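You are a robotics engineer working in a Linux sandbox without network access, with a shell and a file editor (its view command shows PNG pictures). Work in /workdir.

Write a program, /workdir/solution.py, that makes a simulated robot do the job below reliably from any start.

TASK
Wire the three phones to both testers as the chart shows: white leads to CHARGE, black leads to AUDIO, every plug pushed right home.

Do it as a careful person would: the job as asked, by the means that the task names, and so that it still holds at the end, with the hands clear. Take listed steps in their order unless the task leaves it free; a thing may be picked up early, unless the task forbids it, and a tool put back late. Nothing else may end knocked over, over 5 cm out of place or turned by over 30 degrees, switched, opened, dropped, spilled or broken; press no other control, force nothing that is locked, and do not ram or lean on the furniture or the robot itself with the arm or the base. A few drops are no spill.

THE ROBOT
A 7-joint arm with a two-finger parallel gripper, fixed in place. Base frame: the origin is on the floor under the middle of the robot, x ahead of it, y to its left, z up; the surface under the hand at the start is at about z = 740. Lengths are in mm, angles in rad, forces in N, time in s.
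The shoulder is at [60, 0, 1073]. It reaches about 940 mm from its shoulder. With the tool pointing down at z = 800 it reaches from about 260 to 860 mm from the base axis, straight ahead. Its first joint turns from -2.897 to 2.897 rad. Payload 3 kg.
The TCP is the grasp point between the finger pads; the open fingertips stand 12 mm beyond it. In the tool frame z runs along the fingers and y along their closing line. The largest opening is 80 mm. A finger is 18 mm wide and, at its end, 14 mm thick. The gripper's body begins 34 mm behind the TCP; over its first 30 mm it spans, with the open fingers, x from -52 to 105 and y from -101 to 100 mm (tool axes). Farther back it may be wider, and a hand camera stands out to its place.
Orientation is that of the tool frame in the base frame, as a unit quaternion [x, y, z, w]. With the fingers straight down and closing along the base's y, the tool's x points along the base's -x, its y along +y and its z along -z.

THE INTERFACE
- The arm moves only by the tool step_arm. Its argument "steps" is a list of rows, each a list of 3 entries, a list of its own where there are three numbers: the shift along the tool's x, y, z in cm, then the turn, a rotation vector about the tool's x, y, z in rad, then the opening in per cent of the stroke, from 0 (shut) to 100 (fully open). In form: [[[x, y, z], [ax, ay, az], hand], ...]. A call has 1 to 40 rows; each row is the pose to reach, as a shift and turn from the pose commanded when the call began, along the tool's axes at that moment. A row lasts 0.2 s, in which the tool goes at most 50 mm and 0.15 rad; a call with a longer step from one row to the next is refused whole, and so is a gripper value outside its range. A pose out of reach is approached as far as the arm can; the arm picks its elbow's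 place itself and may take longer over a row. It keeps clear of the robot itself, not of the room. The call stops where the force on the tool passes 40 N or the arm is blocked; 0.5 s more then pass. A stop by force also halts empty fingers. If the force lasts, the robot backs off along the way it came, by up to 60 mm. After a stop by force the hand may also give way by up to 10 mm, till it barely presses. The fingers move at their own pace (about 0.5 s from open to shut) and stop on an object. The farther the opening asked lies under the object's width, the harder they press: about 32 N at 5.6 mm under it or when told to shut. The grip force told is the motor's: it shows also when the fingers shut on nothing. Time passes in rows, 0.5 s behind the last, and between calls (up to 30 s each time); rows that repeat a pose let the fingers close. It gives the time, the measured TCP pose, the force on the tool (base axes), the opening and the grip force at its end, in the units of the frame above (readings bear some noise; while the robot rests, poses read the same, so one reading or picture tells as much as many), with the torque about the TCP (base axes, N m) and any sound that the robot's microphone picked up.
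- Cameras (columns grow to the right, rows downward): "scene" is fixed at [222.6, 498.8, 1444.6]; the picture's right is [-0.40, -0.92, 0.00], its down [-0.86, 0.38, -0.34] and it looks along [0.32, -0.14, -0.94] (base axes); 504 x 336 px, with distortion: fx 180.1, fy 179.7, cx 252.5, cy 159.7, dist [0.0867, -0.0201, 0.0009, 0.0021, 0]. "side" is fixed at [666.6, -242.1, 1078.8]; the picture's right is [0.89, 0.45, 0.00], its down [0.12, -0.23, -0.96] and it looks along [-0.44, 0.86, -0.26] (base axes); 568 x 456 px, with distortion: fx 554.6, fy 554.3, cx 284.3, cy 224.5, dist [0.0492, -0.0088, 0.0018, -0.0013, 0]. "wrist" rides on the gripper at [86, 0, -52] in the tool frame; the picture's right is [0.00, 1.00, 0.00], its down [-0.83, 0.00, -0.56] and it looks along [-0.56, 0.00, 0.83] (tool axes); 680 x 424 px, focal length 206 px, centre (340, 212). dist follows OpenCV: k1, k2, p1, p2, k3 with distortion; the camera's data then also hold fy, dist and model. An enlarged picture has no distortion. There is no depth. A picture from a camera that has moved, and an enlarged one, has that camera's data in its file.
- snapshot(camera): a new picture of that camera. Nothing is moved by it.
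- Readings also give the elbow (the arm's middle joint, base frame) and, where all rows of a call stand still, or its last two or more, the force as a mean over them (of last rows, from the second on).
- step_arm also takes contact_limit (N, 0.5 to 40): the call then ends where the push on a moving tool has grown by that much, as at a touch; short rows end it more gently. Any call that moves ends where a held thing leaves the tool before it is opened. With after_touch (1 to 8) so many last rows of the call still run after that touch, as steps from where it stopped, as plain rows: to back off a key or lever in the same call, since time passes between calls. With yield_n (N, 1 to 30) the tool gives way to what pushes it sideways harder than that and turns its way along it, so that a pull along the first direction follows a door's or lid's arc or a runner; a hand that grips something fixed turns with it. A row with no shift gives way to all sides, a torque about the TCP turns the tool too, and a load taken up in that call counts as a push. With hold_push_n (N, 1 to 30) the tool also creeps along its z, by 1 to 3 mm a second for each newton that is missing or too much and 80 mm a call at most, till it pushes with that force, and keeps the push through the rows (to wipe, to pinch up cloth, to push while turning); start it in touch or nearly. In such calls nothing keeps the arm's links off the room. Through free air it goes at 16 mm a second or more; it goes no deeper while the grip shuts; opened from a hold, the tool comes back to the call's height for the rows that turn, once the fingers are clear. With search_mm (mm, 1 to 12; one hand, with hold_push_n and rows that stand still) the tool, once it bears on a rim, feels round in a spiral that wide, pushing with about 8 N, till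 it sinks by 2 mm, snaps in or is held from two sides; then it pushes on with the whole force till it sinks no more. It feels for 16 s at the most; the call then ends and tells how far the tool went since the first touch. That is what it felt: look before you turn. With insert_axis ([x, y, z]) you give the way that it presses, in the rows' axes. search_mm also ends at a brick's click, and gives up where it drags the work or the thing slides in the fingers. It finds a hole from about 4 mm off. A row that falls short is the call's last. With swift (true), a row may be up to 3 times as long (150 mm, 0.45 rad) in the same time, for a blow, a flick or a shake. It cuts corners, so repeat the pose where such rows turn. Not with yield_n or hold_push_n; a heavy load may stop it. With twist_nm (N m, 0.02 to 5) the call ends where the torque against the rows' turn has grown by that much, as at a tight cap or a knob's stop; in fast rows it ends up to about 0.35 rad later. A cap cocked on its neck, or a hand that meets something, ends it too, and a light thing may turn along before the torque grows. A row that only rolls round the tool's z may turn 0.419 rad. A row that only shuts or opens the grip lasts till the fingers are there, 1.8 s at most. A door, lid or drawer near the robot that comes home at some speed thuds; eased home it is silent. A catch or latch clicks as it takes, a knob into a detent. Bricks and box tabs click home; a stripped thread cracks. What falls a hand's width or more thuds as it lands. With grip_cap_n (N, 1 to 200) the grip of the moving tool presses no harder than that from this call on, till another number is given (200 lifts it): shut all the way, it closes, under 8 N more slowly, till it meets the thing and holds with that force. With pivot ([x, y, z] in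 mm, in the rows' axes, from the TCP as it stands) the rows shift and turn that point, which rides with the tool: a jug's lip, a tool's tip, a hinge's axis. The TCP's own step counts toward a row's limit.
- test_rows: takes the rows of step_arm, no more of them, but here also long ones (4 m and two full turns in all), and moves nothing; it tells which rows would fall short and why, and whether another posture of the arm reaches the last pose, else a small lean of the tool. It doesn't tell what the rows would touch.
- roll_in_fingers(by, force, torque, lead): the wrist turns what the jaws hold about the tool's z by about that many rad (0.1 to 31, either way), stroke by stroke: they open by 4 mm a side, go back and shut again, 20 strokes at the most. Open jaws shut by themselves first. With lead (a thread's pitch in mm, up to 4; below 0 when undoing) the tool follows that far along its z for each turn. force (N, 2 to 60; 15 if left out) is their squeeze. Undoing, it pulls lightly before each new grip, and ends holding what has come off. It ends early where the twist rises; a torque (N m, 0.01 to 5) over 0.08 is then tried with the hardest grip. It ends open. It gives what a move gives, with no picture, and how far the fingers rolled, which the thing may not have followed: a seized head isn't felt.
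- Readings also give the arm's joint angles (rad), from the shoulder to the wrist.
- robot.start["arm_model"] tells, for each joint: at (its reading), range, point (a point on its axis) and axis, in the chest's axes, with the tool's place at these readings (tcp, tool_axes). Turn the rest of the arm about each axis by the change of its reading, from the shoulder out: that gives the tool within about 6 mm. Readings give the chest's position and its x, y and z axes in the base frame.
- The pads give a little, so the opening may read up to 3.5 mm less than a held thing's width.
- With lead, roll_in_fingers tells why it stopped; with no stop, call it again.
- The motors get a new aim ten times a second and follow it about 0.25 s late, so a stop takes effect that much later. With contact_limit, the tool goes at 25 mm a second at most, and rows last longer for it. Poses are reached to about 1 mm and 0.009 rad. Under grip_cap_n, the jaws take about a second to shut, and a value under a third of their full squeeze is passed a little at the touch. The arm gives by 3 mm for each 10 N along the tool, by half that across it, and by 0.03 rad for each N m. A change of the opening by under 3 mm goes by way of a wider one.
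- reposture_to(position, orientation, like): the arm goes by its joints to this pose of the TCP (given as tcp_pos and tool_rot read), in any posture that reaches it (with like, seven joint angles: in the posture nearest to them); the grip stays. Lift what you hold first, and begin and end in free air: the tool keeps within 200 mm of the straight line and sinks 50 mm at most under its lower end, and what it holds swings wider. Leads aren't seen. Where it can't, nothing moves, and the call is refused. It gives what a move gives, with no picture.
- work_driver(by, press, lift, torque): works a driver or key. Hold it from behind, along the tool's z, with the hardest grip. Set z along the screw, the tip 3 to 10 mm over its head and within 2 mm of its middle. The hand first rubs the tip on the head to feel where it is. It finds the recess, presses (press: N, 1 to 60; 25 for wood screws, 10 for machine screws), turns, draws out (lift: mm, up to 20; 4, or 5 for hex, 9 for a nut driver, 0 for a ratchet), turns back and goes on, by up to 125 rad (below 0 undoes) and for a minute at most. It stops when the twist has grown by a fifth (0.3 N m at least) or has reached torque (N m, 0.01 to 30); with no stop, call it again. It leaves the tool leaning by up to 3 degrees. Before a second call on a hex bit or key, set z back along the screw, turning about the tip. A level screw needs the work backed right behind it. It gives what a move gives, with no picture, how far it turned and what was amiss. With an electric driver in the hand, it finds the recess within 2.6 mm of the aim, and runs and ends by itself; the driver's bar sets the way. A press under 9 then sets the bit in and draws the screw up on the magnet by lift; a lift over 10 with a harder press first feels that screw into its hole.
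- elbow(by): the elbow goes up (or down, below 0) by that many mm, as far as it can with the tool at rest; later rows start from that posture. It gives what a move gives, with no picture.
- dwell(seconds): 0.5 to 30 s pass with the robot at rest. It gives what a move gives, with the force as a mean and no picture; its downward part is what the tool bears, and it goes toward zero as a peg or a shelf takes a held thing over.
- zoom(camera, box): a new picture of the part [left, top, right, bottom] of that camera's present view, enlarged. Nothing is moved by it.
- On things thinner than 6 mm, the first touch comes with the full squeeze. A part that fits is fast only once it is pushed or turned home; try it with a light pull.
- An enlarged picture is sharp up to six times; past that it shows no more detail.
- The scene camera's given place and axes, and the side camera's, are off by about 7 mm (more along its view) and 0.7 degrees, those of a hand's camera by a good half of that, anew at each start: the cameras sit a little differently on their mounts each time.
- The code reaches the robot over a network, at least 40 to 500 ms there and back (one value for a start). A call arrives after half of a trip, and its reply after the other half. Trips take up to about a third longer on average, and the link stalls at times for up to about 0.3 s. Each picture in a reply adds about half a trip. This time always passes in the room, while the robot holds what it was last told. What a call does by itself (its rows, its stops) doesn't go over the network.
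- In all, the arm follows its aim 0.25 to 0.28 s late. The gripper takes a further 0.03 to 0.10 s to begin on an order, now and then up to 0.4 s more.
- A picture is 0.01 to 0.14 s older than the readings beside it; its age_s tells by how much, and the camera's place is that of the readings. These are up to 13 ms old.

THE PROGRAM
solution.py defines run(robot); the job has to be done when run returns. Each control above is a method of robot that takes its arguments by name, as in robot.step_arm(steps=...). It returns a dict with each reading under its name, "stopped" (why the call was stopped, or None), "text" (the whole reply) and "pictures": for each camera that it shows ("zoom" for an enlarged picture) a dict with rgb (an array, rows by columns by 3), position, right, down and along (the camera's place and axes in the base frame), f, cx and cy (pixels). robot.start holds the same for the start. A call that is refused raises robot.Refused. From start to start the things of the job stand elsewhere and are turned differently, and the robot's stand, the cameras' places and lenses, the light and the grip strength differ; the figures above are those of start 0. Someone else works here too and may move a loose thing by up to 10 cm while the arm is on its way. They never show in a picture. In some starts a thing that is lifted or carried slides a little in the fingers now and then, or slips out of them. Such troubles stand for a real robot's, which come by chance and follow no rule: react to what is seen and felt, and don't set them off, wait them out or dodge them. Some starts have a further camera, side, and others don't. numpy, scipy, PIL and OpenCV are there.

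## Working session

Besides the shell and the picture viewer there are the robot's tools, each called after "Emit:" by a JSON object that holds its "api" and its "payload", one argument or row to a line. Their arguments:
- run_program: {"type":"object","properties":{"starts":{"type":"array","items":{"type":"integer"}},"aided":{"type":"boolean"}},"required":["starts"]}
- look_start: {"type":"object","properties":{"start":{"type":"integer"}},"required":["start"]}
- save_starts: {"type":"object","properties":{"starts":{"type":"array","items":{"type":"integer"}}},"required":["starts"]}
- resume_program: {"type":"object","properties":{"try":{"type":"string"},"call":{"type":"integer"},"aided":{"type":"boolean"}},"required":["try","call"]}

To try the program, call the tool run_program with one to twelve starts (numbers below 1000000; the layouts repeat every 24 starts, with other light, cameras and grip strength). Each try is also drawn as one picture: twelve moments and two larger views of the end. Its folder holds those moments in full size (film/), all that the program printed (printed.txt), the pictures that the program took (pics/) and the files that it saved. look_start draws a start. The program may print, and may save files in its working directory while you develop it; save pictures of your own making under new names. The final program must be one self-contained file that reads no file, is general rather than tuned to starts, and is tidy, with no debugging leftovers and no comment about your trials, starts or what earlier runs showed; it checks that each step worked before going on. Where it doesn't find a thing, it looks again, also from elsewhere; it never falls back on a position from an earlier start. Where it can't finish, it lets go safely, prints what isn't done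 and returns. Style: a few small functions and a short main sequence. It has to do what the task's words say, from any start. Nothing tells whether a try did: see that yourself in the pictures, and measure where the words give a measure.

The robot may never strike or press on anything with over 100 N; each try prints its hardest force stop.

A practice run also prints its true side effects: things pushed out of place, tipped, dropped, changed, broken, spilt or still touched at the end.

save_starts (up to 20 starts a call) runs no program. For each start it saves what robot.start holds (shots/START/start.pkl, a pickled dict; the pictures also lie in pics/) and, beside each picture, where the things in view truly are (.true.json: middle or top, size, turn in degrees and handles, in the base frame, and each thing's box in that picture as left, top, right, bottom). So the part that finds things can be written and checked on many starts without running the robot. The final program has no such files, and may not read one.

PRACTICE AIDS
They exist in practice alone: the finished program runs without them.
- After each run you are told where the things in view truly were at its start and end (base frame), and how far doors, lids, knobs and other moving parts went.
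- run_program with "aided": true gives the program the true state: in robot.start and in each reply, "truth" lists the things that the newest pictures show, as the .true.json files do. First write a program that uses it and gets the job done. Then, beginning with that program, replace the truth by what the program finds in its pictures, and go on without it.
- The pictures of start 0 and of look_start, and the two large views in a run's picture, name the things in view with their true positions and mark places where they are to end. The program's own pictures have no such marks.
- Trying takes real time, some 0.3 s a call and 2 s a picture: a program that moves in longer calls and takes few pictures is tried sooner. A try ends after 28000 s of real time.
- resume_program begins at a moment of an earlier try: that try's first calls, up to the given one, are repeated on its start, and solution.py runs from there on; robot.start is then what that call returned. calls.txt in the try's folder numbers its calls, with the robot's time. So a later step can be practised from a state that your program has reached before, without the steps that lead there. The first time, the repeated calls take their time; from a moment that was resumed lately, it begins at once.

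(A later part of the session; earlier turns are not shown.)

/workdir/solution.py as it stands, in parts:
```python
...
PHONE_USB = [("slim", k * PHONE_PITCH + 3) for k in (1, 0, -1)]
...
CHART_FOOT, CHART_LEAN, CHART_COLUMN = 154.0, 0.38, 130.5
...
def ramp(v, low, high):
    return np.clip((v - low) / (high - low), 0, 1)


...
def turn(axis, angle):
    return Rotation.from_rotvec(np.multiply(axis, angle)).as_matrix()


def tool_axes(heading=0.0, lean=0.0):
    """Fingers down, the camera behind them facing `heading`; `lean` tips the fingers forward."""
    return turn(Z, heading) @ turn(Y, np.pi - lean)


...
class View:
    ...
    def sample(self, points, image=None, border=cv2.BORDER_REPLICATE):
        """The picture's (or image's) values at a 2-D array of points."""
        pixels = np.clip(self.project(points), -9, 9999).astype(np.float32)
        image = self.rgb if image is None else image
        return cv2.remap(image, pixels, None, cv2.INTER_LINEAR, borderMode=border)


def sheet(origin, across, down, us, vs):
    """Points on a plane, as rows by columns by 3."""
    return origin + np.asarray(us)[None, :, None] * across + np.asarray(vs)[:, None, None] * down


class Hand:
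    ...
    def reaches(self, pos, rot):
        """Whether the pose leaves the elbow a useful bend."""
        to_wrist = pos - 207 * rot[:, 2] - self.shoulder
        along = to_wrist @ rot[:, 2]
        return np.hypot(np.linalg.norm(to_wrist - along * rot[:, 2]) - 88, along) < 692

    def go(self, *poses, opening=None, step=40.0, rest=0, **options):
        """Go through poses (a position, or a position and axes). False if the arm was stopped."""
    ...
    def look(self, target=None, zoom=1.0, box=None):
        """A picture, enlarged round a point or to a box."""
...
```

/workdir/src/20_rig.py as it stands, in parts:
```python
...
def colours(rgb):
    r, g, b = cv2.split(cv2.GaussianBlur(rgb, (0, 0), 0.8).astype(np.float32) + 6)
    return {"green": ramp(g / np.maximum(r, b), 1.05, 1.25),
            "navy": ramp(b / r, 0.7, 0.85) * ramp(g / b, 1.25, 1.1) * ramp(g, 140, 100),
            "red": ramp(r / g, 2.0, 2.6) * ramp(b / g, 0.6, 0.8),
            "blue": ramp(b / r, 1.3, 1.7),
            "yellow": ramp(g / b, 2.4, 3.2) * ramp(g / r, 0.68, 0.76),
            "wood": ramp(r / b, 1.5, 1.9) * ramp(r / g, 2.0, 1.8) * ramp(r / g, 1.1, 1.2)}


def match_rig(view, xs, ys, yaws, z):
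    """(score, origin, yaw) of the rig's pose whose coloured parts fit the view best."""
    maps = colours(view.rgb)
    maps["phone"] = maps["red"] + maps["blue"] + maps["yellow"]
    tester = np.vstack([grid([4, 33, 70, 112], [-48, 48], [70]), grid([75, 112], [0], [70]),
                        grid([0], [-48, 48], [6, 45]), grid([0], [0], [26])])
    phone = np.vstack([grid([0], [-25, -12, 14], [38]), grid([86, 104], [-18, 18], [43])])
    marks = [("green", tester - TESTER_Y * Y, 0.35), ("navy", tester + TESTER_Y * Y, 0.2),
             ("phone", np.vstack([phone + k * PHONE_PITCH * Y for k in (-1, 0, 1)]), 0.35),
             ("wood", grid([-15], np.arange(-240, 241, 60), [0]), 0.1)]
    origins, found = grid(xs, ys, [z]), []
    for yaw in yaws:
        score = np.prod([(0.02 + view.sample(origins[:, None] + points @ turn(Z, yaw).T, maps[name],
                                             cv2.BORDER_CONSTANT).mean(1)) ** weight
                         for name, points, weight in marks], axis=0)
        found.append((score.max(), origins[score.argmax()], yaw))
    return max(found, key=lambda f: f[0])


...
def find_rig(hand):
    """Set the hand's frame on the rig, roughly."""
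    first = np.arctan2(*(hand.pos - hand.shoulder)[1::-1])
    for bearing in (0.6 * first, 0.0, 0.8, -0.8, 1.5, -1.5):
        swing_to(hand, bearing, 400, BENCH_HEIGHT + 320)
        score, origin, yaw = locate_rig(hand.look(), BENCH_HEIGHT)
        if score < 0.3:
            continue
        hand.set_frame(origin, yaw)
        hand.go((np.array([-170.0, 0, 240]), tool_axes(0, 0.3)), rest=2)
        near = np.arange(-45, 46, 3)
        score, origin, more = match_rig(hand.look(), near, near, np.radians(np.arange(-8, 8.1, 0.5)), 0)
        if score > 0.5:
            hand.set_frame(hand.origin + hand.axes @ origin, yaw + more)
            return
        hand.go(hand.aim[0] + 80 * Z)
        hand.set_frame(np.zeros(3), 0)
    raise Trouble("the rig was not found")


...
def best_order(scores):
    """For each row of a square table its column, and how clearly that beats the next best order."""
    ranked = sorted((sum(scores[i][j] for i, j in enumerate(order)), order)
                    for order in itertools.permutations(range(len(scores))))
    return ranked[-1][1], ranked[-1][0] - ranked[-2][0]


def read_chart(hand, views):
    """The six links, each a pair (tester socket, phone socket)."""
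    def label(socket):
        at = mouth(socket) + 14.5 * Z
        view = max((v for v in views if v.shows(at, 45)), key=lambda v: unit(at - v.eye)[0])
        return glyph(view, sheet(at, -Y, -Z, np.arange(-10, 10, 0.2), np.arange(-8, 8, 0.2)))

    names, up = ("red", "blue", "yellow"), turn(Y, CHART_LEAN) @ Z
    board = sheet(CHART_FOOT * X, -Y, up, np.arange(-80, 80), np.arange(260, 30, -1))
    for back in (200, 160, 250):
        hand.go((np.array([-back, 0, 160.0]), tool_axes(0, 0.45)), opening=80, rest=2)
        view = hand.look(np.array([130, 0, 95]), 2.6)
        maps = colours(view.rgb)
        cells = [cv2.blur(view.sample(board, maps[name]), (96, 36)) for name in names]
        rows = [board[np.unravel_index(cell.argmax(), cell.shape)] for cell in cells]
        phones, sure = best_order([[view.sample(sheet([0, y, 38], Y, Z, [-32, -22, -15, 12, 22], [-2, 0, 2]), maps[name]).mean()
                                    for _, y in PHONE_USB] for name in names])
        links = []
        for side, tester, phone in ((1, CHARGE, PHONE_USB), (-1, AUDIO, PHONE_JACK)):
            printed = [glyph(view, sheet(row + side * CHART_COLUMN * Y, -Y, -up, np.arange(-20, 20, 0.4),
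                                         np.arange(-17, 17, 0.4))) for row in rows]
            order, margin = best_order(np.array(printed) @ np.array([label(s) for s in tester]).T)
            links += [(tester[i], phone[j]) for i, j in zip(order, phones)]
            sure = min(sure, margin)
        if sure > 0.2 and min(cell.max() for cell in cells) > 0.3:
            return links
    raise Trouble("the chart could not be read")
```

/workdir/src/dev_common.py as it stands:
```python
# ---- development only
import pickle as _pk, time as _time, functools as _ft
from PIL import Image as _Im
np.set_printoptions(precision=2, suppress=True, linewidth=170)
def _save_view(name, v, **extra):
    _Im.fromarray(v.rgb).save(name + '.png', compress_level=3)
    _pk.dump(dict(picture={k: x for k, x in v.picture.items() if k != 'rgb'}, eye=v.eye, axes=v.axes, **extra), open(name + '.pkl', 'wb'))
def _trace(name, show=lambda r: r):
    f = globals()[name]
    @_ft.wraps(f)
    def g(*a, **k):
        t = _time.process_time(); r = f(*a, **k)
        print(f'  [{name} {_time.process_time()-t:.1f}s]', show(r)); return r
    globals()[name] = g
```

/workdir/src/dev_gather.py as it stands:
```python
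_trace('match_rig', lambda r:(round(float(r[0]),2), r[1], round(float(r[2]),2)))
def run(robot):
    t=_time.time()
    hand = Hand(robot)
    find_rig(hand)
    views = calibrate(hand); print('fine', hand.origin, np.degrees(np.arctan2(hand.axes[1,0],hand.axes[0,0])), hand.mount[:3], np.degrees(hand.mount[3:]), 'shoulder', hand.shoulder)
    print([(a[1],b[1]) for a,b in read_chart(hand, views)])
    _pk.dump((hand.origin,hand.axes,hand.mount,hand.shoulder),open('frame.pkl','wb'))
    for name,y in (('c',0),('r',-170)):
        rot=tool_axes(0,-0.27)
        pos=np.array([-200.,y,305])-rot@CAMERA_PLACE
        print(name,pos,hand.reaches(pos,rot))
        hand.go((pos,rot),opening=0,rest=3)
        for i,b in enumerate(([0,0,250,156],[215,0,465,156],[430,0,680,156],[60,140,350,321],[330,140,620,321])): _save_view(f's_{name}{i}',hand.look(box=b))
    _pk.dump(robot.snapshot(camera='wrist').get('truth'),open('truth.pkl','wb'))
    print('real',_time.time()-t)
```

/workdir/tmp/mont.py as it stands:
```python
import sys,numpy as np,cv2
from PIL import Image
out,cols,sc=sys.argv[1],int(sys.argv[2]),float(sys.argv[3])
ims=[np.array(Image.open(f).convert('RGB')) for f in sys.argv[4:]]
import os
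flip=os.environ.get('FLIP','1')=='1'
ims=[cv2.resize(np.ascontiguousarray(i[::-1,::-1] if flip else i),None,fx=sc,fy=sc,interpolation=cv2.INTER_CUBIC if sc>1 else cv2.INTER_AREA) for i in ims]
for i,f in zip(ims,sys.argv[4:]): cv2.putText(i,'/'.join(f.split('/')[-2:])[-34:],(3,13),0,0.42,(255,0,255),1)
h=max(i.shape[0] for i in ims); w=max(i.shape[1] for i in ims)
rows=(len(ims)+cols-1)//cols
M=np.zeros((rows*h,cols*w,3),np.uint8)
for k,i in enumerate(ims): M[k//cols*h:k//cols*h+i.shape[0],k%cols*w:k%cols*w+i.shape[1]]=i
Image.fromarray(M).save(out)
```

Emit:
{"api": "run_program", "payload": {
  "starts": [0,1,2,3,4,5,6,7,8,9,10,11]
}}

```text
start 0: the program ran to its end; ended at 36 s after 31 calls; force stops 0; side effects: none; picture: runs/011_start0/film.png
truly, at the start (base frame, mm): white usb lead middle [69.0, 596.0, 743.0]; wide white plug middle [120.0, 713.0, 744.0], turned -30.0 degrees; slim white plug middle [148.0, 693.0, 743.0], turned -37.0 degrees; white usb lead middle [98.0, 587.0, 744.0]; wide white plug middle [192.0, 672.0, 744.0], turned -56.0 degrees; slim white plug middle [215.0, 637.0, 743.0], turned -58.0 degrees; white usb lead middle [172.0, 467.0, 742.0]; wide white plug middle [264.0, 555.0, 744.0], turned -56.0 degrees; slim white plug middle [287.0, 520.0, 743.0], turned -56.0 degrees; black audio lead middle [264.0, 381.0, 742.0]; black plug middle [311.0, 488.0, 744.0], turned -48.0 degrees; black plug middle [360.0, 483.0, 744.0], turned -34.0 degrees; black audio lead middle [302.0, 333.0, 743.0]; black plug middle [389.0, 428.0, 744.0], turned -48.0 degrees; black plug middle [414.0, 398.0, 744.0], turned -60.0 degrees; black audio lead middle [450.0, 238.0, 742.0]
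truly, at the end (base frame, mm): white usb lead middle [69.0, 596.0, 743.0]; wide white plug middle [120.0, 713.0, 744.0], turned -30.0 degrees; slim white plug middle [148.0, 693.0, 743.0], turned -37.0 degrees; white usb lead middle [98.0, 587.0, 744.0]; wide white plug middle [192.0, 672.0, 744.0], turned -56.0 degrees; slim white plug middle [215.0, 637.0, 743.0], turned -58.0 degrees; white usb lead middle [172.0, 467.0, 742.0]; wide white plug middle [264.0, 555.0, 744.0], turned -56.0 degrees; slim white plug middle [287.0, 520.0, 743.0], turned -56.0 degrees; black audio lead middle [264.0, 381.0, 742.0]; black plug middle [311.0, 488.0, 744.0], turned -48.0 degrees; black plug middle [360.0, 483.0, 744.0], turned -34.0 degrees; black audio lead middle [302.0, 333.0, 743.0]; black plug middle [389.0, 428.0, 744.0], turned -48.0 degrees; black plug middle [414.0, 398.0, 744.0], turned -60.0 degrees; black audio lead middle [450.0, 238.0, 742.0]
  [match_rig 1.6s] (0.5, array([386.04, 588.31, 740.  ]), 0.73)
  [match_rig 0.1s] (0.67, array([377.04, 594.31, 740.  ]), 0.78)
  [match_rig 0.8s] (0.74, array([3., 9., 0.]), -0.03)
fine [371.28 596.93 739.58] 44.99590070998599 [ 0.06 -0.98 -4.79] [ 0.09  0.15 -0.29] shoulder [-642.12 -201.96  333.42]
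[(166.0, 89.0), (230.0, 3.0), (198.0, -83.0), (-198.0, 62.0), (-230.0, -24.0), (-166.0, -110.0)]
c [-130.99    0.    231.95] True
r [-130.99 -170.    231.95] True
real 64.48724222183228

start 1: the program ran to its end; ended at 36 s after 31 calls; force stops 0; side effects: none; picture: runs/011_start1/film.png
truly, at the start (base frame, mm): white usb lead middle [155.0, 648.0, 742.0]; wide white plug middle [247.0, 736.0, 744.0], turned -56.0 degrees; slim white plug middle [271.0, 701.0, 743.0], turned -56.0 degrees; white usb lead middle [313.0, 391.0, 742.0]; wide white plug middle [363.0, 508.0, 744.0], turned -33.0 degrees; slim white plug middle [399.0, 485.0, 743.0], turned -33.0 degrees; white usb lead middle [277.0, 521.0, 742.0]; wide white plug middle [358.0, 619.0, 744.0], turned -49.0 degrees; slim white plug middle [386.0, 587.0, 743.0], turned -49.0 degrees; black audio lead middle [330.0, 461.0, 746.0]; black plug middle [447.0, 517.0, 744.0], turned -76.0 degrees; black plug middle [457.0, 476.0, 744.0], turned -76.0 degrees; black audio lead middle [469.0, 301.0, 744.0]; black plug middle [509.0, 424.0, 744.0], turned -28.0 degrees; black plug middle [546.0, 405.0, 744.0], turned -29.0 degrees; black audio lead middle [468.0, 314.0, 743.0]
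truly, at the end (base frame, mm): white usb lead middle [155.0, 648.0, 742.0]; wide white plug middle [247.0, 736.0, 744.0], turned -56.0 degrees; slim white plug middle [271.0, 701.0, 743.0], turned -56.0 degrees; white usb lead middle [313.0, 391.0, 742.0]; wide white plug middle [363.0, 508.0, 744.0], turned -33.0 degrees; slim white plug middle [399.0, 485.0, 743.0], turned -33.0 degrees; white usb lead middle [277.0, 521.0, 742.0]; wide white plug middle [358.0, 619.0, 744.0], turned -49.0 degrees; slim white plug middle [386.0, 587.0, 743.0], turned -49.0 degrees; black audio lead middle [330.0, 461.0, 746.0]; black plug middle [447.0, 517.0, 744.0], turned -76.0 degrees; black plug middle [457.0, 476.0, 744.0], turned -76.0 degrees; black audio lead middle [469.0, 301.0, 744.0]; black plug middle [509.0, 424.0, 744.0], turned -28.0 degrees; black plug middle [546.0, 405.0, 744.0], turned -29.0 degrees; black audio lead middle [468.0, 314.0, 743.0]
  [match_rig 1.6s] (0.56, array([466.54, 566.25, 740.  ]), 0.7)
  [match_rig 0.1s] (0.75, array([475.54, 557.25, 740.  ]), 0.78)
  [match_rig 0.5s] (0.77, array([0., 6., 0.]), -0.01)
fine [476.54 561.77 739.95] 45.022863940913275 [0.46 3.59 2.23] [ 0.02 -0.2   0.13] shoulder [-691.81 -102.55  333.15]
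[(166.0, 89.0), (230.0, 3.0), (198.0, -83.0), (-198.0, 62.0), (-230.0, -24.0), (-166.0, -110.0)]
c [-130.99    0.    231.95] True
r [-130.99 -170.    231.95] True
real 63.13044738769531

start 2: the program ran to its end; ended at 35 s after 31 calls; force stops 0; side effects: none; picture: runs/011_start2/film.png
truly, at the start (base frame, mm): white usb lead middle [522.0, 383.0, 742.0]; wide white plug middle [649.0, 388.0, 744.0], turned -97.0 degrees; slim white plug middle [644.0, 346.0, 743.0], turned -97.0 degrees; white usb lead middle [437.0, 243.0, 742.0]; wide white plug middle [562.0, 265.0, 744.0], turned -89.0 degrees; slim white plug middle [562.0, 223.0, 743.0], turned -89.0 degrees; white usb lead middle [487.0, 138.0, 742.0]; wide white plug middle [612.0, 162.0, 744.0], turned -89.0 degrees; slim white plug middle [613.0, 120.0, 743.0], turned -89.0 degrees; black audio lead middle [481.0, 63.0, 742.0]; black plug middle [611.0, 72.0, 744.0], turned -95.0 degrees; black plug middle [607.0, 30.0, 744.0], turned -95.0 degrees; black audio lead middle [453.0, -16.0, 742.0]; black plug middle [583.0, -20.0, 744.0], turned -101.0 degrees; black plug middle [574.0, -61.0, 744.0], turned -101.0 degrees; black audio lead middle [536.0, -220.0, 742.0]
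truly, at the end (base frame, mm): white usb lead middle [522.0, 383.0, 742.0]; wide white plug middle [649.0, 388.0, 744.0], turned -97.0 degrees; slim white plug middle [644.0, 346.0, 743.0], turned -97.0 degrees; white usb lead middle [437.0, 243.0, 742.0]; wide white plug middle [562.0, 265.0, 744.0], turned -89.0 degrees; slim white plug middle [562.0, 223.0, 743.0], turned -89.0 degrees; white usb lead middle [487.0, 138.0, 742.0]; wide white plug middle [612.0, 162.0, 744.0], turned -89.0 degrees; slim white plug middle [613.0, 120.0, 743.0], turned -89.0 degrees; black audio lead middle [481.0, 63.0, 742.0]; black plug middle [611.0, 72.0, 744.0], turned -95.0 degrees; black plug middle [607.0, 30.0, 744.0], turned -95.0 degrees; black audio lead middle [453.0, -16.0, 742.0]; black plug middle [583.0, -20.0, 744.0], turned -101.0 degrees; black plug middle [574.0, -61.0, 744.0], turned -101.0 degrees; black audio lead middle [536.0, -220.0, 742.0]
  [match_rig 1.6s] (0.76, array([687.99, 112.06, 740.  ]), -0.04)
  [match_rig 0.1s] (0.83, array([690.99, 109.06, 740.  ]), 0.01)
  [match_rig 0.4s] (0.85, array([0., 0., 0.]), -0.01)
fine [684.78 109.89 739.56] 0.015169217929017894 [ 1.16 -3.62  2.44] [ 0.08 -0.11  0.06] shoulder [-624.81 -109.72  333.54]
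[(166.0, 89.0), (230.0, 3.0), (198.0, -83.0), (-198.0, 62.0), (-230.0, -24.0), (-166.0, -110.0)]
c [-130.99    0.    231.95] True
r [-130.99 -170.    231.95] True
real 60.26905965805054

start 3: the program ran to its end; ended at 45 s after 31 calls; force stops 0; side effects: none; picture: runs/011_start3/film.png
truly, at the start (base frame, mm): white usb lead middle [72.0, 706.0, 742.0]; wide white plug middle [190.0, 752.0, 744.0], turned -78.0 degrees; slim white plug middle [199.0, 711.0, 743.0], turned -78.0 degrees; white usb lead middle [167.0, 593.0, 742.0]; wide white plug middle [242.0, 696.0, 744.0], turned -46.0 degrees; slim white plug middle [271.0, 666.0, 743.0], turned -46.0 degrees; white usb lead middle [237.0, 546.0, 742.0]; wide white plug middle [314.0, 647.0, 744.0], turned -47.0 degrees; slim white plug middle [343.0, 616.0, 743.0], turned -47.0 degrees; black audio lead middle [298.0, 457.0, 743.0]; black plug middle [364.0, 566.0, 744.0], turned -47.0 degrees; black plug middle [394.0, 545.0, 744.0], turned -43.0 degrees; black audio lead middle [316.0, 433.0, 744.0]; black plug middle [425.0, 504.0, 744.0], turned -64.0 degrees; black plug middle [441.0, 466.0, 744.0], turned -63.0 degrees; black audio lead middle [325.0, 358.0, 742.0]
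truly, at the end (base frame, mm): white usb lead middle [72.0, 706.0, 742.0]; wide white plug middle [190.0, 752.0, 744.0], turned -78.0 degrees; slim white plug middle [199.0, 711.0, 743.0], turned -78.0 degrees; white usb lead middle [167.0, 593.0, 742.0]; wide white plug middle [242.0, 696.0, 744.0], turned -46.0 degrees; slim white plug middle [271.0, 666.0, 743.0], turned -46.0 degrees; white usb lead middle [237.0, 546.0, 742.0]; wide white plug middle [314.0, 647.0, 744.0], turned -47.0 degrees; slim white plug middle [343.0, 616.0, 743.0], turned -47.0 degrees; black audio lead middle [298.0, 457.0, 743.0]; black plug middle [364.0, 566.0, 744.0], turned -47.0 degrees; black plug middle [394.0, 545.0, 744.0], turned -43.0 degrees; black audio lead middle [316.0, 433.0, 744.0]; black plug middle [425.0, 504.0, 744.0], turned -64.0 degrees; black plug middle [441.0, 466.0, 744.0], turned -63.0 degrees; black audio lead middle [325.0, 358.0, 742.0]
  [match_rig 1.6s] (0.45, array([398.66, 632.46, 740.  ]), 0.76)
  [match_rig 0.1s] (0.55, array([401.66, 632.46, 740.  ]), 0.79)
  [match_rig 0.6s] (0.66, array([-3.,  0.,  0.]), -0.03)
fine [406.11 632.98 739.95] 44.9714950090581 [-1.77  3.12 -2.65] [-0.14 -0.41  0.09] shoulder [-692.29 -203.26  332.95]
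[(166.0, 89.0), (230.0, 3.0), (198.0, -83.0), (-198.0, 62.0), (-230.0, -24.0), (-166.0, -110.0)]
c [-130.99    0.    231.95] True
r [-130.99 -170.    231.95] True
real 66.99152040481567

start 4: the program ran to its end; ended at 47 s after 31 calls; force stops 0; side effects: none; picture: runs/011_start4/film.png
truly, at the start (base frame, mm): white usb lead middle [70.0, 682.0, 742.0]; wide white plug middle [167.0, 764.0, 744.0], turned -59.0 degrees; slim white plug middle [189.0, 728.0, 743.0], turned -59.0 degrees; white usb lead middle [160.0, 572.0, 742.0]; wide white plug middle [263.0, 646.0, 744.0], turned -64.0 degrees; slim white plug middle [282.0, 608.0, 743.0], turned -64.0 degrees; white usb lead middle [232.0, 439.0, 742.0]; wide white plug middle [295.0, 549.0, 744.0], turned -39.0 degrees; slim white plug middle [327.0, 522.0, 743.0], turned -39.0 degrees; black audio lead middle [284.0, 386.0, 742.0]; black plug middle [366.0, 488.0, 744.0], turned -48.0 degrees; black plug middle [394.0, 456.0, 744.0], turned -48.0 degrees; black audio lead middle [365.0, 321.0, 742.0]; black plug middle [419.0, 439.0, 744.0], turned -34.0 degrees; black plug middle [454.0, 416.0, 744.0], turned -34.0 degrees; black audio lead middle [403.0, 241.0, 742.0]
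truly, at the end (base frame, mm): white usb lead middle [70.0, 682.0, 742.0]; wide white plug middle [167.0, 764.0, 744.0], turned -59.0 degrees; slim white plug middle [189.0, 728.0, 743.0], turned -59.0 degrees; white usb lead middle [160.0, 572.0, 742.0]; wide white plug middle [263.0, 646.0, 744.0], turned -64.0 degrees; slim white plug middle [282.0, 608.0, 743.0], turned -64.0 degrees; white usb lead middle [232.0, 439.0, 742.0]; wide white plug middle [295.0, 549.0, 744.0], turned -39.0 degrees; slim white plug middle [327.0, 522.0, 743.0], turned -39.0 degrees; black audio lead middle [284.0, 386.0, 742.0]; black plug middle [366.0, 488.0, 744.0], turned -48.0 degrees; black plug middle [394.0, 456.0, 744.0], turned -48.0 degrees; black audio lead middle [365.0, 321.0, 742.0]; black plug middle [419.0, 439.0, 744.0], turned -34.0 degrees; black plug middle [454.0, 416.0, 744.0], turned -34.0 degrees; black audio lead middle [403.0, 241.0, 742.0]
  [match_rig 1.5s] (0.71, array([421.87, 570.2 , 740.  ]), 0.83)
  [match_rig 0.1s] (0.87, array([415.87, 564.2 , 740.  ]), 0.79)
  [match_rig 0.5s] (0.89, array([0., 0., 0.]), -0.01)
fine [406.1  561.47 739.97] 45.01320691296353 [ 0.39 -4.53  2.05] [ 0.13  0.47 -0.2 ] shoulder [-641.72 -152.07  333.13]
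[(166.0, 89.0), (230.0, 3.0), (198.0, -83.0), (-198.0, 62.0), (-230.0, -24.0), (-166.0, -110.0)]
c [-130.99    0.    231.95] True
r [-130.99 -170.    231.95] True
real 71.79594349861145

start 5: the program crashed; ended at 35 s after 22 calls; force stops 0; side effects: none; picture: runs/011_start5/film.png
truly, at the start (base frame, mm): white usb lead middle [84.0, 691.0, 742.0]; wide white plug middle [166.0, 787.0, 744.0], turned -50.0 degrees; slim white plug middle [193.0, 755.0, 743.0], turned -50.0 degrees; white usb lead middle [132.0, 601.0, 742.0]; wide white plug middle [238.0, 671.0, 744.0], turned -66.0 degrees; slim white plug middle [255.0, 633.0, 743.0], turned -66.0 degrees; white usb lead middle [212.0, 503.0, 742.0]; wide white plug middle [306.0, 588.0, 744.0], turned -58.0 degrees; slim white plug middle [329.0, 553.0, 743.0], turned -58.0 degrees; black audio lead middle [278.0, 459.0, 742.0]; black plug middle [372.0, 549.0, 744.0], turned -56.0 degrees; black plug middle [396.0, 515.0, 744.0], turned -56.0 degrees; black audio lead middle [339.0, 404.0, 742.0]; black plug middle [441.0, 485.0, 744.0], turned -61.0 degrees; black plug middle [461.0, 448.0, 744.0], turned -61.0 degrees; black audio lead middle [557.0, 389.0, 742.0]
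truly, at the end (base frame, mm): white usb lead middle [84.0, 691.0, 742.0]; wide white plug middle [166.0, 787.0, 744.0], turned -50.0 degrees; slim white plug middle [193.0, 755.0, 743.0], turned -50.0 degrees; white usb lead middle [132.0, 601.0, 742.0]; wide white plug middle [238.0, 671.0, 744.0], turned -66.0 degrees; slim white plug middle [255.0, 633.0, 743.0], turned -66.0 degrees; white usb lead middle [212.0, 503.0, 742.0]; wide white plug middle [306.0, 588.0, 744.0], turned -58.0 degrees; slim white plug middle [329.0, 553.0, 743.0], turned -58.0 degrees; black audio lead middle [278.0, 459.0, 742.0]; black plug middle [372.0, 549.0, 744.0], turned -56.0 degrees; black plug middle [396.0, 515.0, 744.0], turned -56.0 degrees; black audio lead middle [339.0, 404.0, 742.0]; black plug middle [441.0, 485.0, 744.0], turned -61.0 degrees; black plug middle [461.0, 448.0, 744.0], turned -61.0 degrees; black audio lead middle [557.0, 389.0, 742.0]
  [match_rig 1.7s] (0.36, array([407.67, 637.06, 740.  ]), 0.79)
  [match_rig 0.1s] (0.4, array([401.67, 640.06, 740.  ]), 0.78)
  [match_rig 0.5s] (0.91, array([ -9., -12.,   0.]), 0.0)
fine [405.69 632.37 739.7 ] 44.98607599544553 [ 1.73  4.18 11.5 ] [ 0.18  0.23 -0.21] shoulder [-691.55 -202.89  333.3 ]
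Traceback (most recent call last):
  File "solution.py", line 395, in run
    print([(a[1],b[1]) for a,b in read_chart(hand, views)])
                                  ~~~~~~~~~~^^^^^^^^^^^^^
  File "solution.py", line 372, in read_chart
    raise Trouble("the chart could not be read")
<run_path>.Trouble: the chart could not be read

start 6: the program ran to its end; ended at 46 s after 31 calls; force stops 0; side effects: none; picture: runs/011_start6/film.png
truly, at the start (base frame, mm): white usb lead middle [117.0, 677.0, 742.0]; wide white plug middle [236.0, 722.0, 744.0], turned -79.0 degrees; slim white plug middle [244.0, 681.0, 743.0], turned -79.0 degrees; white usb lead middle [188.0, 540.0, 742.0]; wide white plug middle [263.0, 643.0, 744.0], turned -46.0 degrees; slim white plug middle [293.0, 613.0, 743.0], turned -46.0 degrees; white usb lead middle [289.0, 477.0, 742.0]; wide white plug middle [356.0, 584.0, 744.0], turned -41.0 degrees; slim white plug middle [388.0, 557.0, 743.0], turned -41.0 degrees; black audio lead middle [364.0, 417.0, 742.0]; black plug middle [425.0, 531.0, 744.0], turned -37.0 degrees; black plug middle [458.0, 506.0, 744.0], turned -37.0 degrees; black audio lead middle [424.0, 348.0, 742.0]; black plug middle [485.0, 463.0, 744.0], turned -37.0 degrees; black plug middle [518.0, 438.0, 744.0], turned -37.0 degrees; black audio lead middle [428.0, 256.0, 742.0]
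truly, at the end (base frame, mm): white usb lead middle [117.0, 677.0, 742.0]; wide white plug middle [236.0, 722.0, 744.0], turned -79.0 degrees; slim white plug middle [244.0, 681.0, 743.0], turned -79.0 degrees; white usb lead middle [188.0, 540.0, 742.0]; wide white plug middle [263.0, 643.0, 744.0], turned -46.0 degrees; slim white plug middle [293.0, 613.0, 743.0], turned -46.0 degrees; white usb lead middle [289.0, 477.0, 742.0]; wide white plug middle [356.0, 584.0, 744.0], turned -41.0 degrees; slim white plug middle [388.0, 557.0, 743.0], turned -41.0 degrees; black audio lead middle [364.0, 417.0, 742.0]; black plug middle [425.0, 531.0, 744.0], turned -37.0 degrees; black plug middle [458.0, 506.0, 744.0], turned -37.0 degrees; black audio lead middle [424.0, 348.0, 742.0]; black plug middle [485.0, 463.0, 744.0], turned -37.0 degrees; black plug middle [518.0, 438.0, 744.0], turned -37.0 degrees; black audio lead middle [428.0, 256.0, 742.0]
  [match_rig 1.6s] (0.6, array([443.93, 598.13, 740.  ]), 0.73)
  [match_rig 0.2s] (0.66, array([443.93, 598.13, 740.  ]), 0.78)
  [match_rig 0.5s] (0.79, array([-6., -3.,  0.]), 0.02)
fine [442.45 596.67 740.99] 44.96819397952024 [-3.77  2.11  1.64] [0.07 0.72 0.06] shoulder [-692.26 -152.    332.01]
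[(166.0, 89.0), (230.0, 3.0), (198.0, -83.0), (-198.0, 62.0), (-230.0, -24.0), (-166.0, -110.0)]
c [-130.99    0.    231.95] True
r [-130.99 -170.    231.95] True
real 73.2092604637146

start 7: the program ran to its end; ended at 44 s after 31 calls; force stops 0; side effects: none; picture: runs/011_start7/film.png
truly, at the start (base frame, mm): white usb lead middle [125.0, 535.0, 742.0]; wide white plug middle [207.0, 632.0, 744.0], turned -48.0 degrees; slim white plug middle [235.0, 601.0, 743.0], turned -48.0 degrees; white usb lead middle [154.0, 459.0, 742.0]; wide white plug middle [264.0, 523.0, 744.0], turned -71.0 degrees; slim white plug middle [278.0, 483.0, 743.0], turned -71.0 degrees; white usb lead middle [270.0, 382.0, 742.0]; wide white plug middle [364.0, 467.0, 744.0], turned -58.0 degrees; slim white plug middle [387.0, 432.0, 743.0], turned -58.0 degrees; black audio lead middle [380.0, 232.0, 743.0]; black plug middle [398.0, 360.0, 744.0], turned -22.0 degrees; black plug middle [436.0, 349.0, 744.0], turned -21.0 degrees; black audio lead middle [409.0, 229.0, 744.0]; black plug middle [493.0, 327.0, 744.0], turned -46.0 degrees; black plug middle [520.0, 296.0, 744.0], turned -49.0 degrees; black audio lead middle [605.0, 158.0, 742.0]
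truly, at the end (base frame, mm): white usb lead middle [125.0, 535.0, 742.0]; wide white plug middle [207.0, 632.0, 744.0], turned -48.0 degrees; slim white plug middle [235.0, 601.0, 743.0], turned -48.0 degrees; white usb lead middle [154.0, 459.0, 742.0]; wide white plug middle [264.0, 523.0, 744.0], turned -71.0 degrees; slim white plug middle [278.0, 483.0, 743.0], turned -71.0 degrees; white usb lead middle [270.0, 382.0, 742.0]; wide white plug middle [364.0, 467.0, 744.0], turned -58.0 degrees; slim white plug middle [387.0, 432.0, 743.0], turned -58.0 degrees; black audio lead middle [380.0, 232.0, 743.0]; black plug middle [398.0, 360.0, 744.0], turned -22.0 degrees; black plug middle [436.0, 349.0, 744.0], turned -21.0 degrees; black audio lead middle [409.0, 229.0, 744.0]; black plug middle [493.0, 327.0, 744.0], turned -46.0 degrees; black plug middle [520.0, 296.0, 744.0], turned -49.0 degrees; black audio lead middle [605.0, 158.0, 742.0]
  [match_rig 1.7s] (0.67, array([439.91, 449.02, 740.  ]), 0.76)
  [match_rig 0.1s] (0.89, array([445.91, 455.02, 740.  ]), 0.78)
  [match_rig 0.5s] (0.87, array([-6., -3.,  0.]), 0.02)
fine [441.58 456.75 740.65] 45.037884635877816 [3.08 1.54 4.91] [-0.17  0.06  0.36] shoulder [-592.76  -52.69  332.15]
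[(166.0, 89.0), (230.0, 3.0), (198.0, -83.0), (-198.0, 62.0), (-230.0, -24.0), (-166.0, -110.0)]
c [-130.99    0.    231.95] True
r [-130.99 -170.    231.95] True
real 69.0378930568695

start 8: the program ran to its end; ended at 47 s after 31 calls; force stops 0; side effects: none; picture: runs/011_start8/film.png
truly, at the start (base frame, mm): white usb lead middle [487.0, -106.0, 742.0]; wide white plug middle [577.0, -195.0, 744.0], turned -145.0 degrees; slim white plug middle [543.0, -220.0, 743.0], turned -145.0 degrees; white usb lead middle [330.0, -223.0, 742.0]; wide white plug middle [431.0, -299.0, 744.0], turned -138.0 degrees; slim white plug middle [403.0, -327.0, 743.0], turned -136.0 degrees; white usb lead middle [425.0, -229.0, 742.0]; wide white plug middle [511.0, -322.0, 744.0], turned -146.0 degrees; slim white plug middle [477.0, -345.0, 743.0], turned -148.0 degrees; black audio lead middle [237.0, -368.0, 744.0]; black plug middle [367.0, -386.0, 744.0], turned -106.0 degrees; black plug middle [353.0, -424.0, 744.0], turned -113.0 degrees; black audio lead middle [189.0, -383.0, 742.0]; black plug middle [294.0, -457.0, 744.0], turned -128.0 degrees; black plug middle [269.0, -487.0, 744.0], turned -134.0 degrees; black audio lead middle [187.0, -547.0, 742.0]
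truly, at the end (base frame, mm): white usb lead middle [487.0, -106.0, 742.0]; wide white plug middle [577.0, -195.0, 744.0], turned -145.0 degrees; slim white plug middle [543.0, -220.0, 743.0], turned -145.0 degrees; white usb lead middle [330.0, -223.0, 742.0]; wide white plug middle [431.0, -299.0, 744.0], turned -138.0 degrees; slim white plug middle [403.0, -327.0, 743.0], turned -136.0 degrees; white usb lead middle [425.0, -229.0, 742.0]; wide white plug middle [511.0, -322.0, 744.0], turned -146.0 degrees; slim white plug middle [477.0, -345.0, 743.0], turned -148.0 degrees; black audio lead middle [237.0, -368.0, 744.0]; black plug middle [367.0, -386.0, 744.0], turned -106.0 degrees; black plug middle [353.0, -424.0, 744.0], turned -113.0 degrees; black audio lead middle [189.0, -383.0, 742.0]; black plug middle [294.0, -457.0, 744.0], turned -128.0 degrees; black plug middle [269.0, -487.0, 744.0], turned -134.0 degrees; black audio lead middle [187.0, -547.0, 742.0]
  [match_rig 1.7s] (0.72, array([ 445.8 , -440.97,  740.  ]), -0.77)
  [match_rig 0.1s] (0.78, array([ 451.8 , -437.97,  740.  ]), -0.8)
  [match_rig 0.6s] (0.71, array([0., 3., 0.]), -0.01)
fine [ 456.07 -441.16  739.62] -44.95005118152738 [0.63 3.04 0.74] [-0.25  0.17  0.19] shoulder [-592.05   32.19  333.48]
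[(166.0, 89.0), (230.0, 3.0), (198.0, -83.0), (-198.0, 62.0), (-230.0, -24.0), (-166.0, -110.0)]
c [-130.99    0.    231.95] True
r [-130.99 -170.    231.95] True
real 67.34404563903809

start 9: the program ran to its end; ended at 36 s after 31 calls; force stops 0; side effects: none; picture: runs/011_start9/film.png
truly, at the start (base frame, mm): white usb lead middle [94.0, 689.0, 742.0]; wide white plug middle [177.0, 785.0, 744.0], turned -51.0 degrees; slim white plug middle [204.0, 752.0, 743.0], turned -51.0 degrees; white usb lead middle [141.0, 496.0, 742.0]; wide white plug middle [235.0, 580.0, 744.0], turned -58.0 degrees; slim white plug middle [258.0, 545.0, 743.0], turned -58.0 degrees; white usb lead middle [223.0, 420.0, 743.0]; wide white plug middle [286.0, 525.0, 744.0], turned -51.0 degrees; slim white plug middle [325.0, 502.0, 744.0], turned -42.0 degrees; black audio lead middle [272.0, 422.0, 743.0]; black plug middle [375.0, 502.0, 744.0], turned -62.0 degrees; black plug middle [394.0, 465.0, 744.0], turned -63.0 degrees; black audio lead middle [390.0, 331.0, 743.0]; black plug middle [455.0, 441.0, 744.0], turned -43.0 degrees; black plug middle [490.0, 418.0, 744.0], turned -35.0 degrees; black audio lead middle [321.0, 244.0, 742.0]
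truly, at the end (base frame, mm): white usb lead middle [94.0, 689.0, 742.0]; wide white plug middle [177.0, 785.0, 744.0], turned -51.0 degrees; slim white plug middle [204.0, 752.0, 743.0], turned -51.0 degrees; white usb lead middle [141.0, 496.0, 742.0]; wide white plug middle [235.0, 580.0, 744.0], turned -58.0 degrees; slim white plug middle [258.0, 545.0, 743.0], turned -58.0 degrees; white usb lead middle [223.0, 420.0, 743.0]; wide white plug middle [286.0, 525.0, 744.0], turned -51.0 degrees; slim white plug middle [325.0, 502.0, 744.0], turned -42.0 degrees; black audio lead middle [272.0, 422.0, 743.0]; black plug middle [375.0, 502.0, 744.0], turned -62.0 degrees; black plug middle [394.0, 465.0, 744.0], turned -63.0 degrees; black audio lead middle [390.0, 331.0, 743.0]; black plug middle [455.0, 441.0, 744.0], turned -43.0 degrees; black plug middle [490.0, 418.0, 744.0], turned -35.0 degrees; black audio lead middle [321.0, 244.0, 742.0]
  [match_rig 1.6s] (0.52, array([402.84, 575.18, 740.  ]), 0.74)
  [match_rig 0.1s] (0.7, array([405.84, 569.18, 740.  ]), 0.74)
  [match_rig 0.5s] (0.73, array([ 0., -3.,  0.]), 0.04)
fine [406.01 561.84 740.4 ] 45.07761706763114 [-1.03 -2.57 -2.65] [-0.17 -0.22 -0.39] shoulder [-642.3 -151.6  332.7]
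[(166.0, 89.0), (230.0, 3.0), (198.0, -83.0), (-198.0, 62.0), (-230.0, -24.0), (-166.0, -110.0)]
c [-130.99    0.    231.95] True
r [-130.99 -170.    231.95] True
real 67.47016716003418

start 10: the program ran to its end; ended at 46 s after 31 calls; force stops 0; side effects: none; picture: runs/011_start10/film.png
truly, at the start (base frame, mm): white usb lead middle [188.0, 433.0, 743.0]; wide white plug middle [257.0, 540.0, 744.0], turned -35.0 degrees; slim white plug middle [285.0, 515.0, 743.0], turned -40.0 degrees; white usb lead middle [227.0, 497.0, 742.0]; wide white plug middle [278.0, 614.0, 744.0], turned -33.0 degrees; slim white plug middle [313.0, 591.0, 743.0], turned -33.0 degrees; white usb lead middle [276.0, 447.0, 742.0]; wide white plug middle [346.0, 553.0, 744.0], turned -41.0 degrees; slim white plug middle [377.0, 525.0, 743.0], turned -43.0 degrees; black audio lead middle [317.0, 338.0, 742.0]; black plug middle [380.0, 452.0, 744.0], turned -38.0 degrees; black plug middle [413.0, 426.0, 744.0], turned -38.0 degrees; black audio lead middle [393.0, 265.0, 742.0]; black plug middle [476.0, 366.0, 744.0], turned -49.0 degrees; black plug middle [503.0, 334.0, 744.0], turned -49.0 degrees; black audio lead middle [483.0, 221.0, 742.0]
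truly, at the end (base frame, mm): white usb lead middle [188.0, 433.0, 743.0]; wide white plug middle [257.0, 540.0, 744.0], turned -35.0 degrees; slim white plug middle [285.0, 515.0, 743.0], turned -40.0 degrees; white usb lead middle [227.0, 497.0, 742.0]; wide white plug middle [278.0, 614.0, 744.0], turned -33.0 degrees; slim white plug middle [313.0, 591.0, 743.0], turned -33.0 degrees; white usb lead middle [276.0, 447.0, 742.0]; wide white plug middle [346.0, 553.0, 744.0], turned -41.0 degrees; slim white plug middle [377.0, 525.0, 743.0], turned -43.0 degrees; black audio lead middle [317.0, 338.0, 742.0]; black plug middle [380.0, 452.0, 744.0], turned -38.0 degrees; black plug middle [413.0, 426.0, 744.0], turned -38.0 degrees; black audio lead middle [393.0, 265.0, 742.0]; black plug middle [476.0, 366.0, 744.0], turned -49.0 degrees; black plug middle [503.0, 334.0, 744.0], turned -49.0 degrees; black audio lead middle [483.0, 221.0, 742.0]
  [match_rig 1.7s] (0.59, array([432.99, 536.8 , 740.  ]), 0.71)
  [match_rig 0.2s] (0.89, array([438.99, 530.8 , 740.  ]), 0.79)
  [match_rig 0.6s] (0.92, array([-3., -6.,  0.]), 0.0)
fine [441.65 526.7  739.68] 45.03616000827565 [-0.22  0.32  8.67] [-0.08  0.08  0.03] shoulder [-642.29 -102.09  333.22]
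[(166.0, 89.0), (230.0, 3.0), (198.0, -83.0), (-198.0, 62.0), (-230.0, -24.0), (-166.0, -110.0)]
c [-130.99    0.    231.95] True
r [-130.99 -170.    231.95] True
real 71.67624235153198

start 11: the program ran to its end; ended at 37 s after 31 calls; force stops 0; side effects: none; picture: runs/011_start11/film.png
truly, at the start (base frame, mm): white usb lead middle [671.0, 376.0, 742.0]; wide white plug middle [784.0, 435.0, 744.0], turned -72.0 degrees; slim white plug middle [797.0, 395.0, 743.0], turned -72.0 degrees; white usb lead middle [568.0, 309.0, 742.0]; wide white plug middle [693.0, 288.0, 744.0], turned -109.0 degrees; slim white plug middle [679.0, 248.0, 743.0], turned -109.0 degrees; white usb lead middle [557.0, 170.0, 742.0]; wide white plug middle [684.0, 173.0, 744.0], turned -99.0 degrees; slim white plug middle [678.0, 131.0, 743.0], turned -99.0 degrees; black audio lead middle [572.0, 38.0, 742.0]; black plug middle [689.0, 97.0, 744.0], turned -73.0 degrees; black plug middle [701.0, 57.0, 744.0], turned -73.0 degrees; black audio lead middle [579.0, -90.0, 742.0]; black plug middle [668.0, 4.0, 744.0], turned -60.0 degrees; black plug middle [697.0, -35.0, 744.0], turned -58.0 degrees; black audio lead middle [534.0, -67.0, 744.0]
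truly, at the end (base frame, mm): white usb lead middle [671.0, 376.0, 742.0]; wide white plug middle [784.0, 435.0, 744.0], turned -72.0 degrees; slim white plug middle [797.0, 395.0, 743.0], turned -72.0 degrees; white usb lead middle [568.0, 309.0, 742.0]; wide white plug middle [693.0, 288.0, 744.0], turned -109.0 degrees; slim white plug middle [679.0, 248.0, 743.0], turned -109.0 degrees; white usb lead middle [557.0, 170.0, 742.0]; wide white plug middle [684.0, 173.0, 744.0], turned -99.0 degrees; slim white plug middle [678.0, 131.0, 743.0], turned -99.0 degrees; black audio lead middle [572.0, 38.0, 742.0]; black plug middle [689.0, 97.0, 744.0], turned -73.0 degrees; black plug middle [701.0, 57.0, 744.0], turned -73.0 degrees; black audio lead middle [579.0, -90.0, 742.0]; black plug middle [668.0, 4.0, 744.0], turned -60.0 degrees; black plug middle [697.0, -35.0, 744.0], turned -58.0 degrees; black audio lead middle [534.0, -67.0, 744.0]
  [match_rig 1.5s] (0.65, array([781.43, 103.86, 740.  ]), 0.0)
  [match_rig 0.2s] (0.72, array([781.43, 106.86, 740.  ]), -0.01)
  [match_rig 0.5s] (0.81, array([0., 0., 0.]), 0.0)
fine [785.   109.5  740.34] -0.052167167474949 [0.67 3.18 2.89] [-0.07  0.21  0.37] shoulder [-724.9  -110.26  332.76]
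[(166.0, 89.0), (230.0, 3.0), (198.0, -83.0), (-198.0, 62.0), (-230.0, -24.0), (-166.0, -110.0)]
c [-130.99    0.    231.95] True
r [-130.99 -170.    231.95] True
real 68.33564567565918
```

```bash
cd /workdir; ls runs/011_start5/pics/*.png; python tmp/mont.py tmp/a.png 3 0.8 $(ls runs/011_start5/pics/*zoom.png)
```

```text
runs/011_start5/pics/000_scene.png
runs/011_start5/pics/000_side.png
runs/011_start5/pics/000_wrist.png
runs/011_start5/pics/002_wrist.png
runs/011_start5/pics/005_wrist.png
runs/011_start5/pics/007_zoom.png
runs/011_start5/pics/010_zoom.png
runs/011_start5/pics/012_zoom.png
runs/011_start5/pics/015_zoom.png
runs/011_start5/pics/017_zoom.png
runs/011_start5/pics/020_zoom.png
runs/011_start5/pics/022_zoom.png
runs/011_start5/pics/025_zoom.png
runs/011_start5/pics/027_zoom.png
```

View /workdir/tmp/a.png

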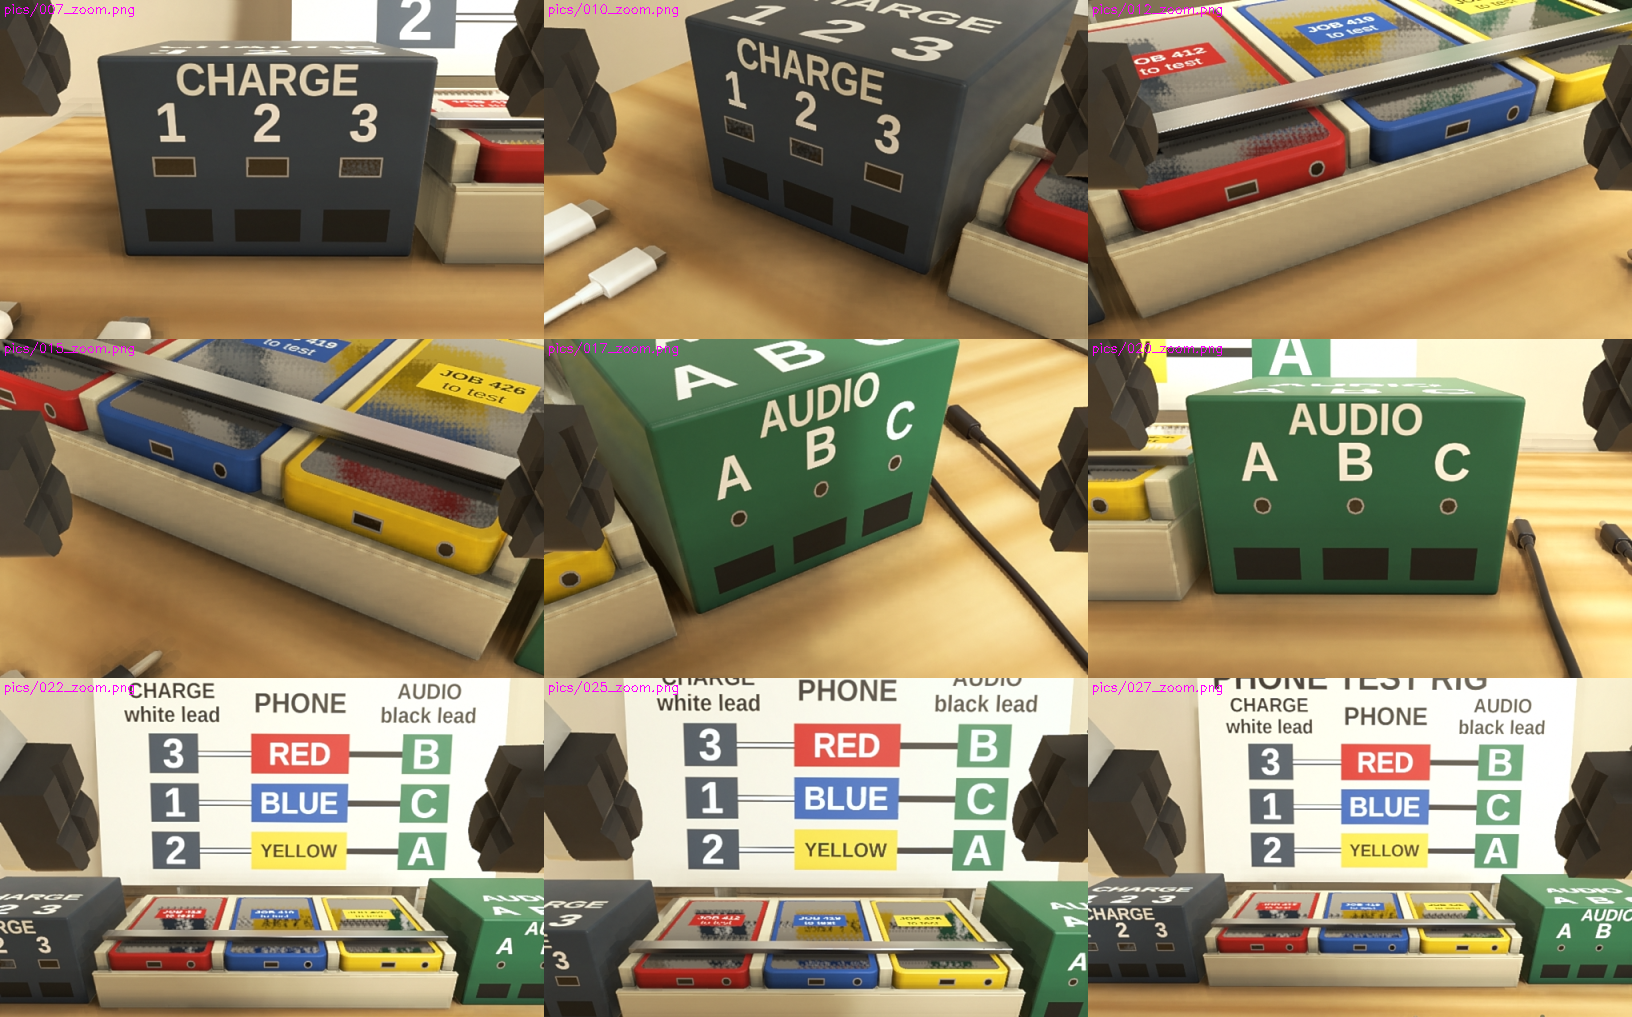

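```bash
cd /workdir; python - <<'E'
s=open('src/20_rig.py').read()
old=s[s.index('    names, up = ("red", "blue", "yellow")'):s.index('        links = []')]
new='''    up = turn(Y, CHART_LEAN) @ Z
    board = sheet(CHART_FOOT * X, -Y, up, np.arange(-70, 71), np.arange(260, 50, -1))
    for back in (200, 160, 250):
        hand.go((np.array([-back, 0, 160.0]), tool_axes(0, 0.45)), opening=80, rest=2)
        view = hand.look(np.array([130, 0, 95]), 2.6)
        r, g, b = cv2.split(view.rgb.astype(np.float32))
        tints = [(r - g).clip(0), (b - r).clip(0), (g - b).clip(0)]
        cells = [cv2.blur(view.sample(board, tint), (96, 36)) for tint in tints]
        rows = [board[np.unravel_index(cell.argmax(), cell.shape)] for cell in cells]
        phones, sure = best_order([[view.sample(sheet([0, y, 38], Y, Z, [-32, -18, -12, 12, 22], [-2, 0, 2]), tint).mean() / 50
                                    for _, y in PHONE_USB] for tint in tints])
'''
s=s.replace(old,new)
s=s.replace('if sure > 0.2 and min(cell.max() for cell in cells) > 0.3:','if sure > 0.2 and np.diff(sorted(row[2] for row in rows)).min() > 25:')
s=s.replace('''            "red": ramp(r / g, 2.0, 2.6) * ramp(b / g, 0.6, 0.8),
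            "blue": ramp(b / r, 1.3, 1.7),
            "yellow": ramp(g / b, 2.4, 3.2) * ramp(g / r, 0.68, 0.76),
''','''            "phone": ramp(r / g, 2.0, 2.6) * ramp(b / g, 0.6, 0.8) + ramp(b / r, 1.3, 1.7)
                     + ramp(g / b, 2.4, 3.2) * ramp(g / r, 0.68, 0.76),
''').replace('''    maps["phone"] = maps["red"] + maps["blue"] + maps["yellow"]
''','').replace('if score < 0.3:','if score < 0.25:')
open('src/20_rig.py','w').write(s)
d=open('src/dev_common.py').read()
d=d.replace("_trace('locate_rig'); _trace('fit_rig', lambda e: (len(e), np.percentile(e,[50,75,100]))); _trace('best_order')\n","")
open('src/dev_common.py','w').write(d)
g=open('src/dev_gather.py').read()
g=g.replace("_trace('match_rig', lambda r:(round(float(r[0]),2), r[1], round(float(r[2]),2)))","_trace('match_rig', lambda r:round(float(r[0]),2)); _trace('best_order', lambda r: round(float(r[1]),2))").replace("        print(name,pos,hand.reaches(pos,rot))\n","")
open('src/dev_gather.py','w').write(g)
E
cat > build.sh <<'E'
#!/bin/bash
# usage: build.sh [dev part ...]
cd /workdir
extra=""; for p in "$@"; do extra="$extra src/$p.py"; done
cat src/[0-9]*.py $extra > solution.py && python -c "import solution"
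E
chmod +x build.sh; ./build.sh dev_common dev_gather
```

```text
(no output)
```

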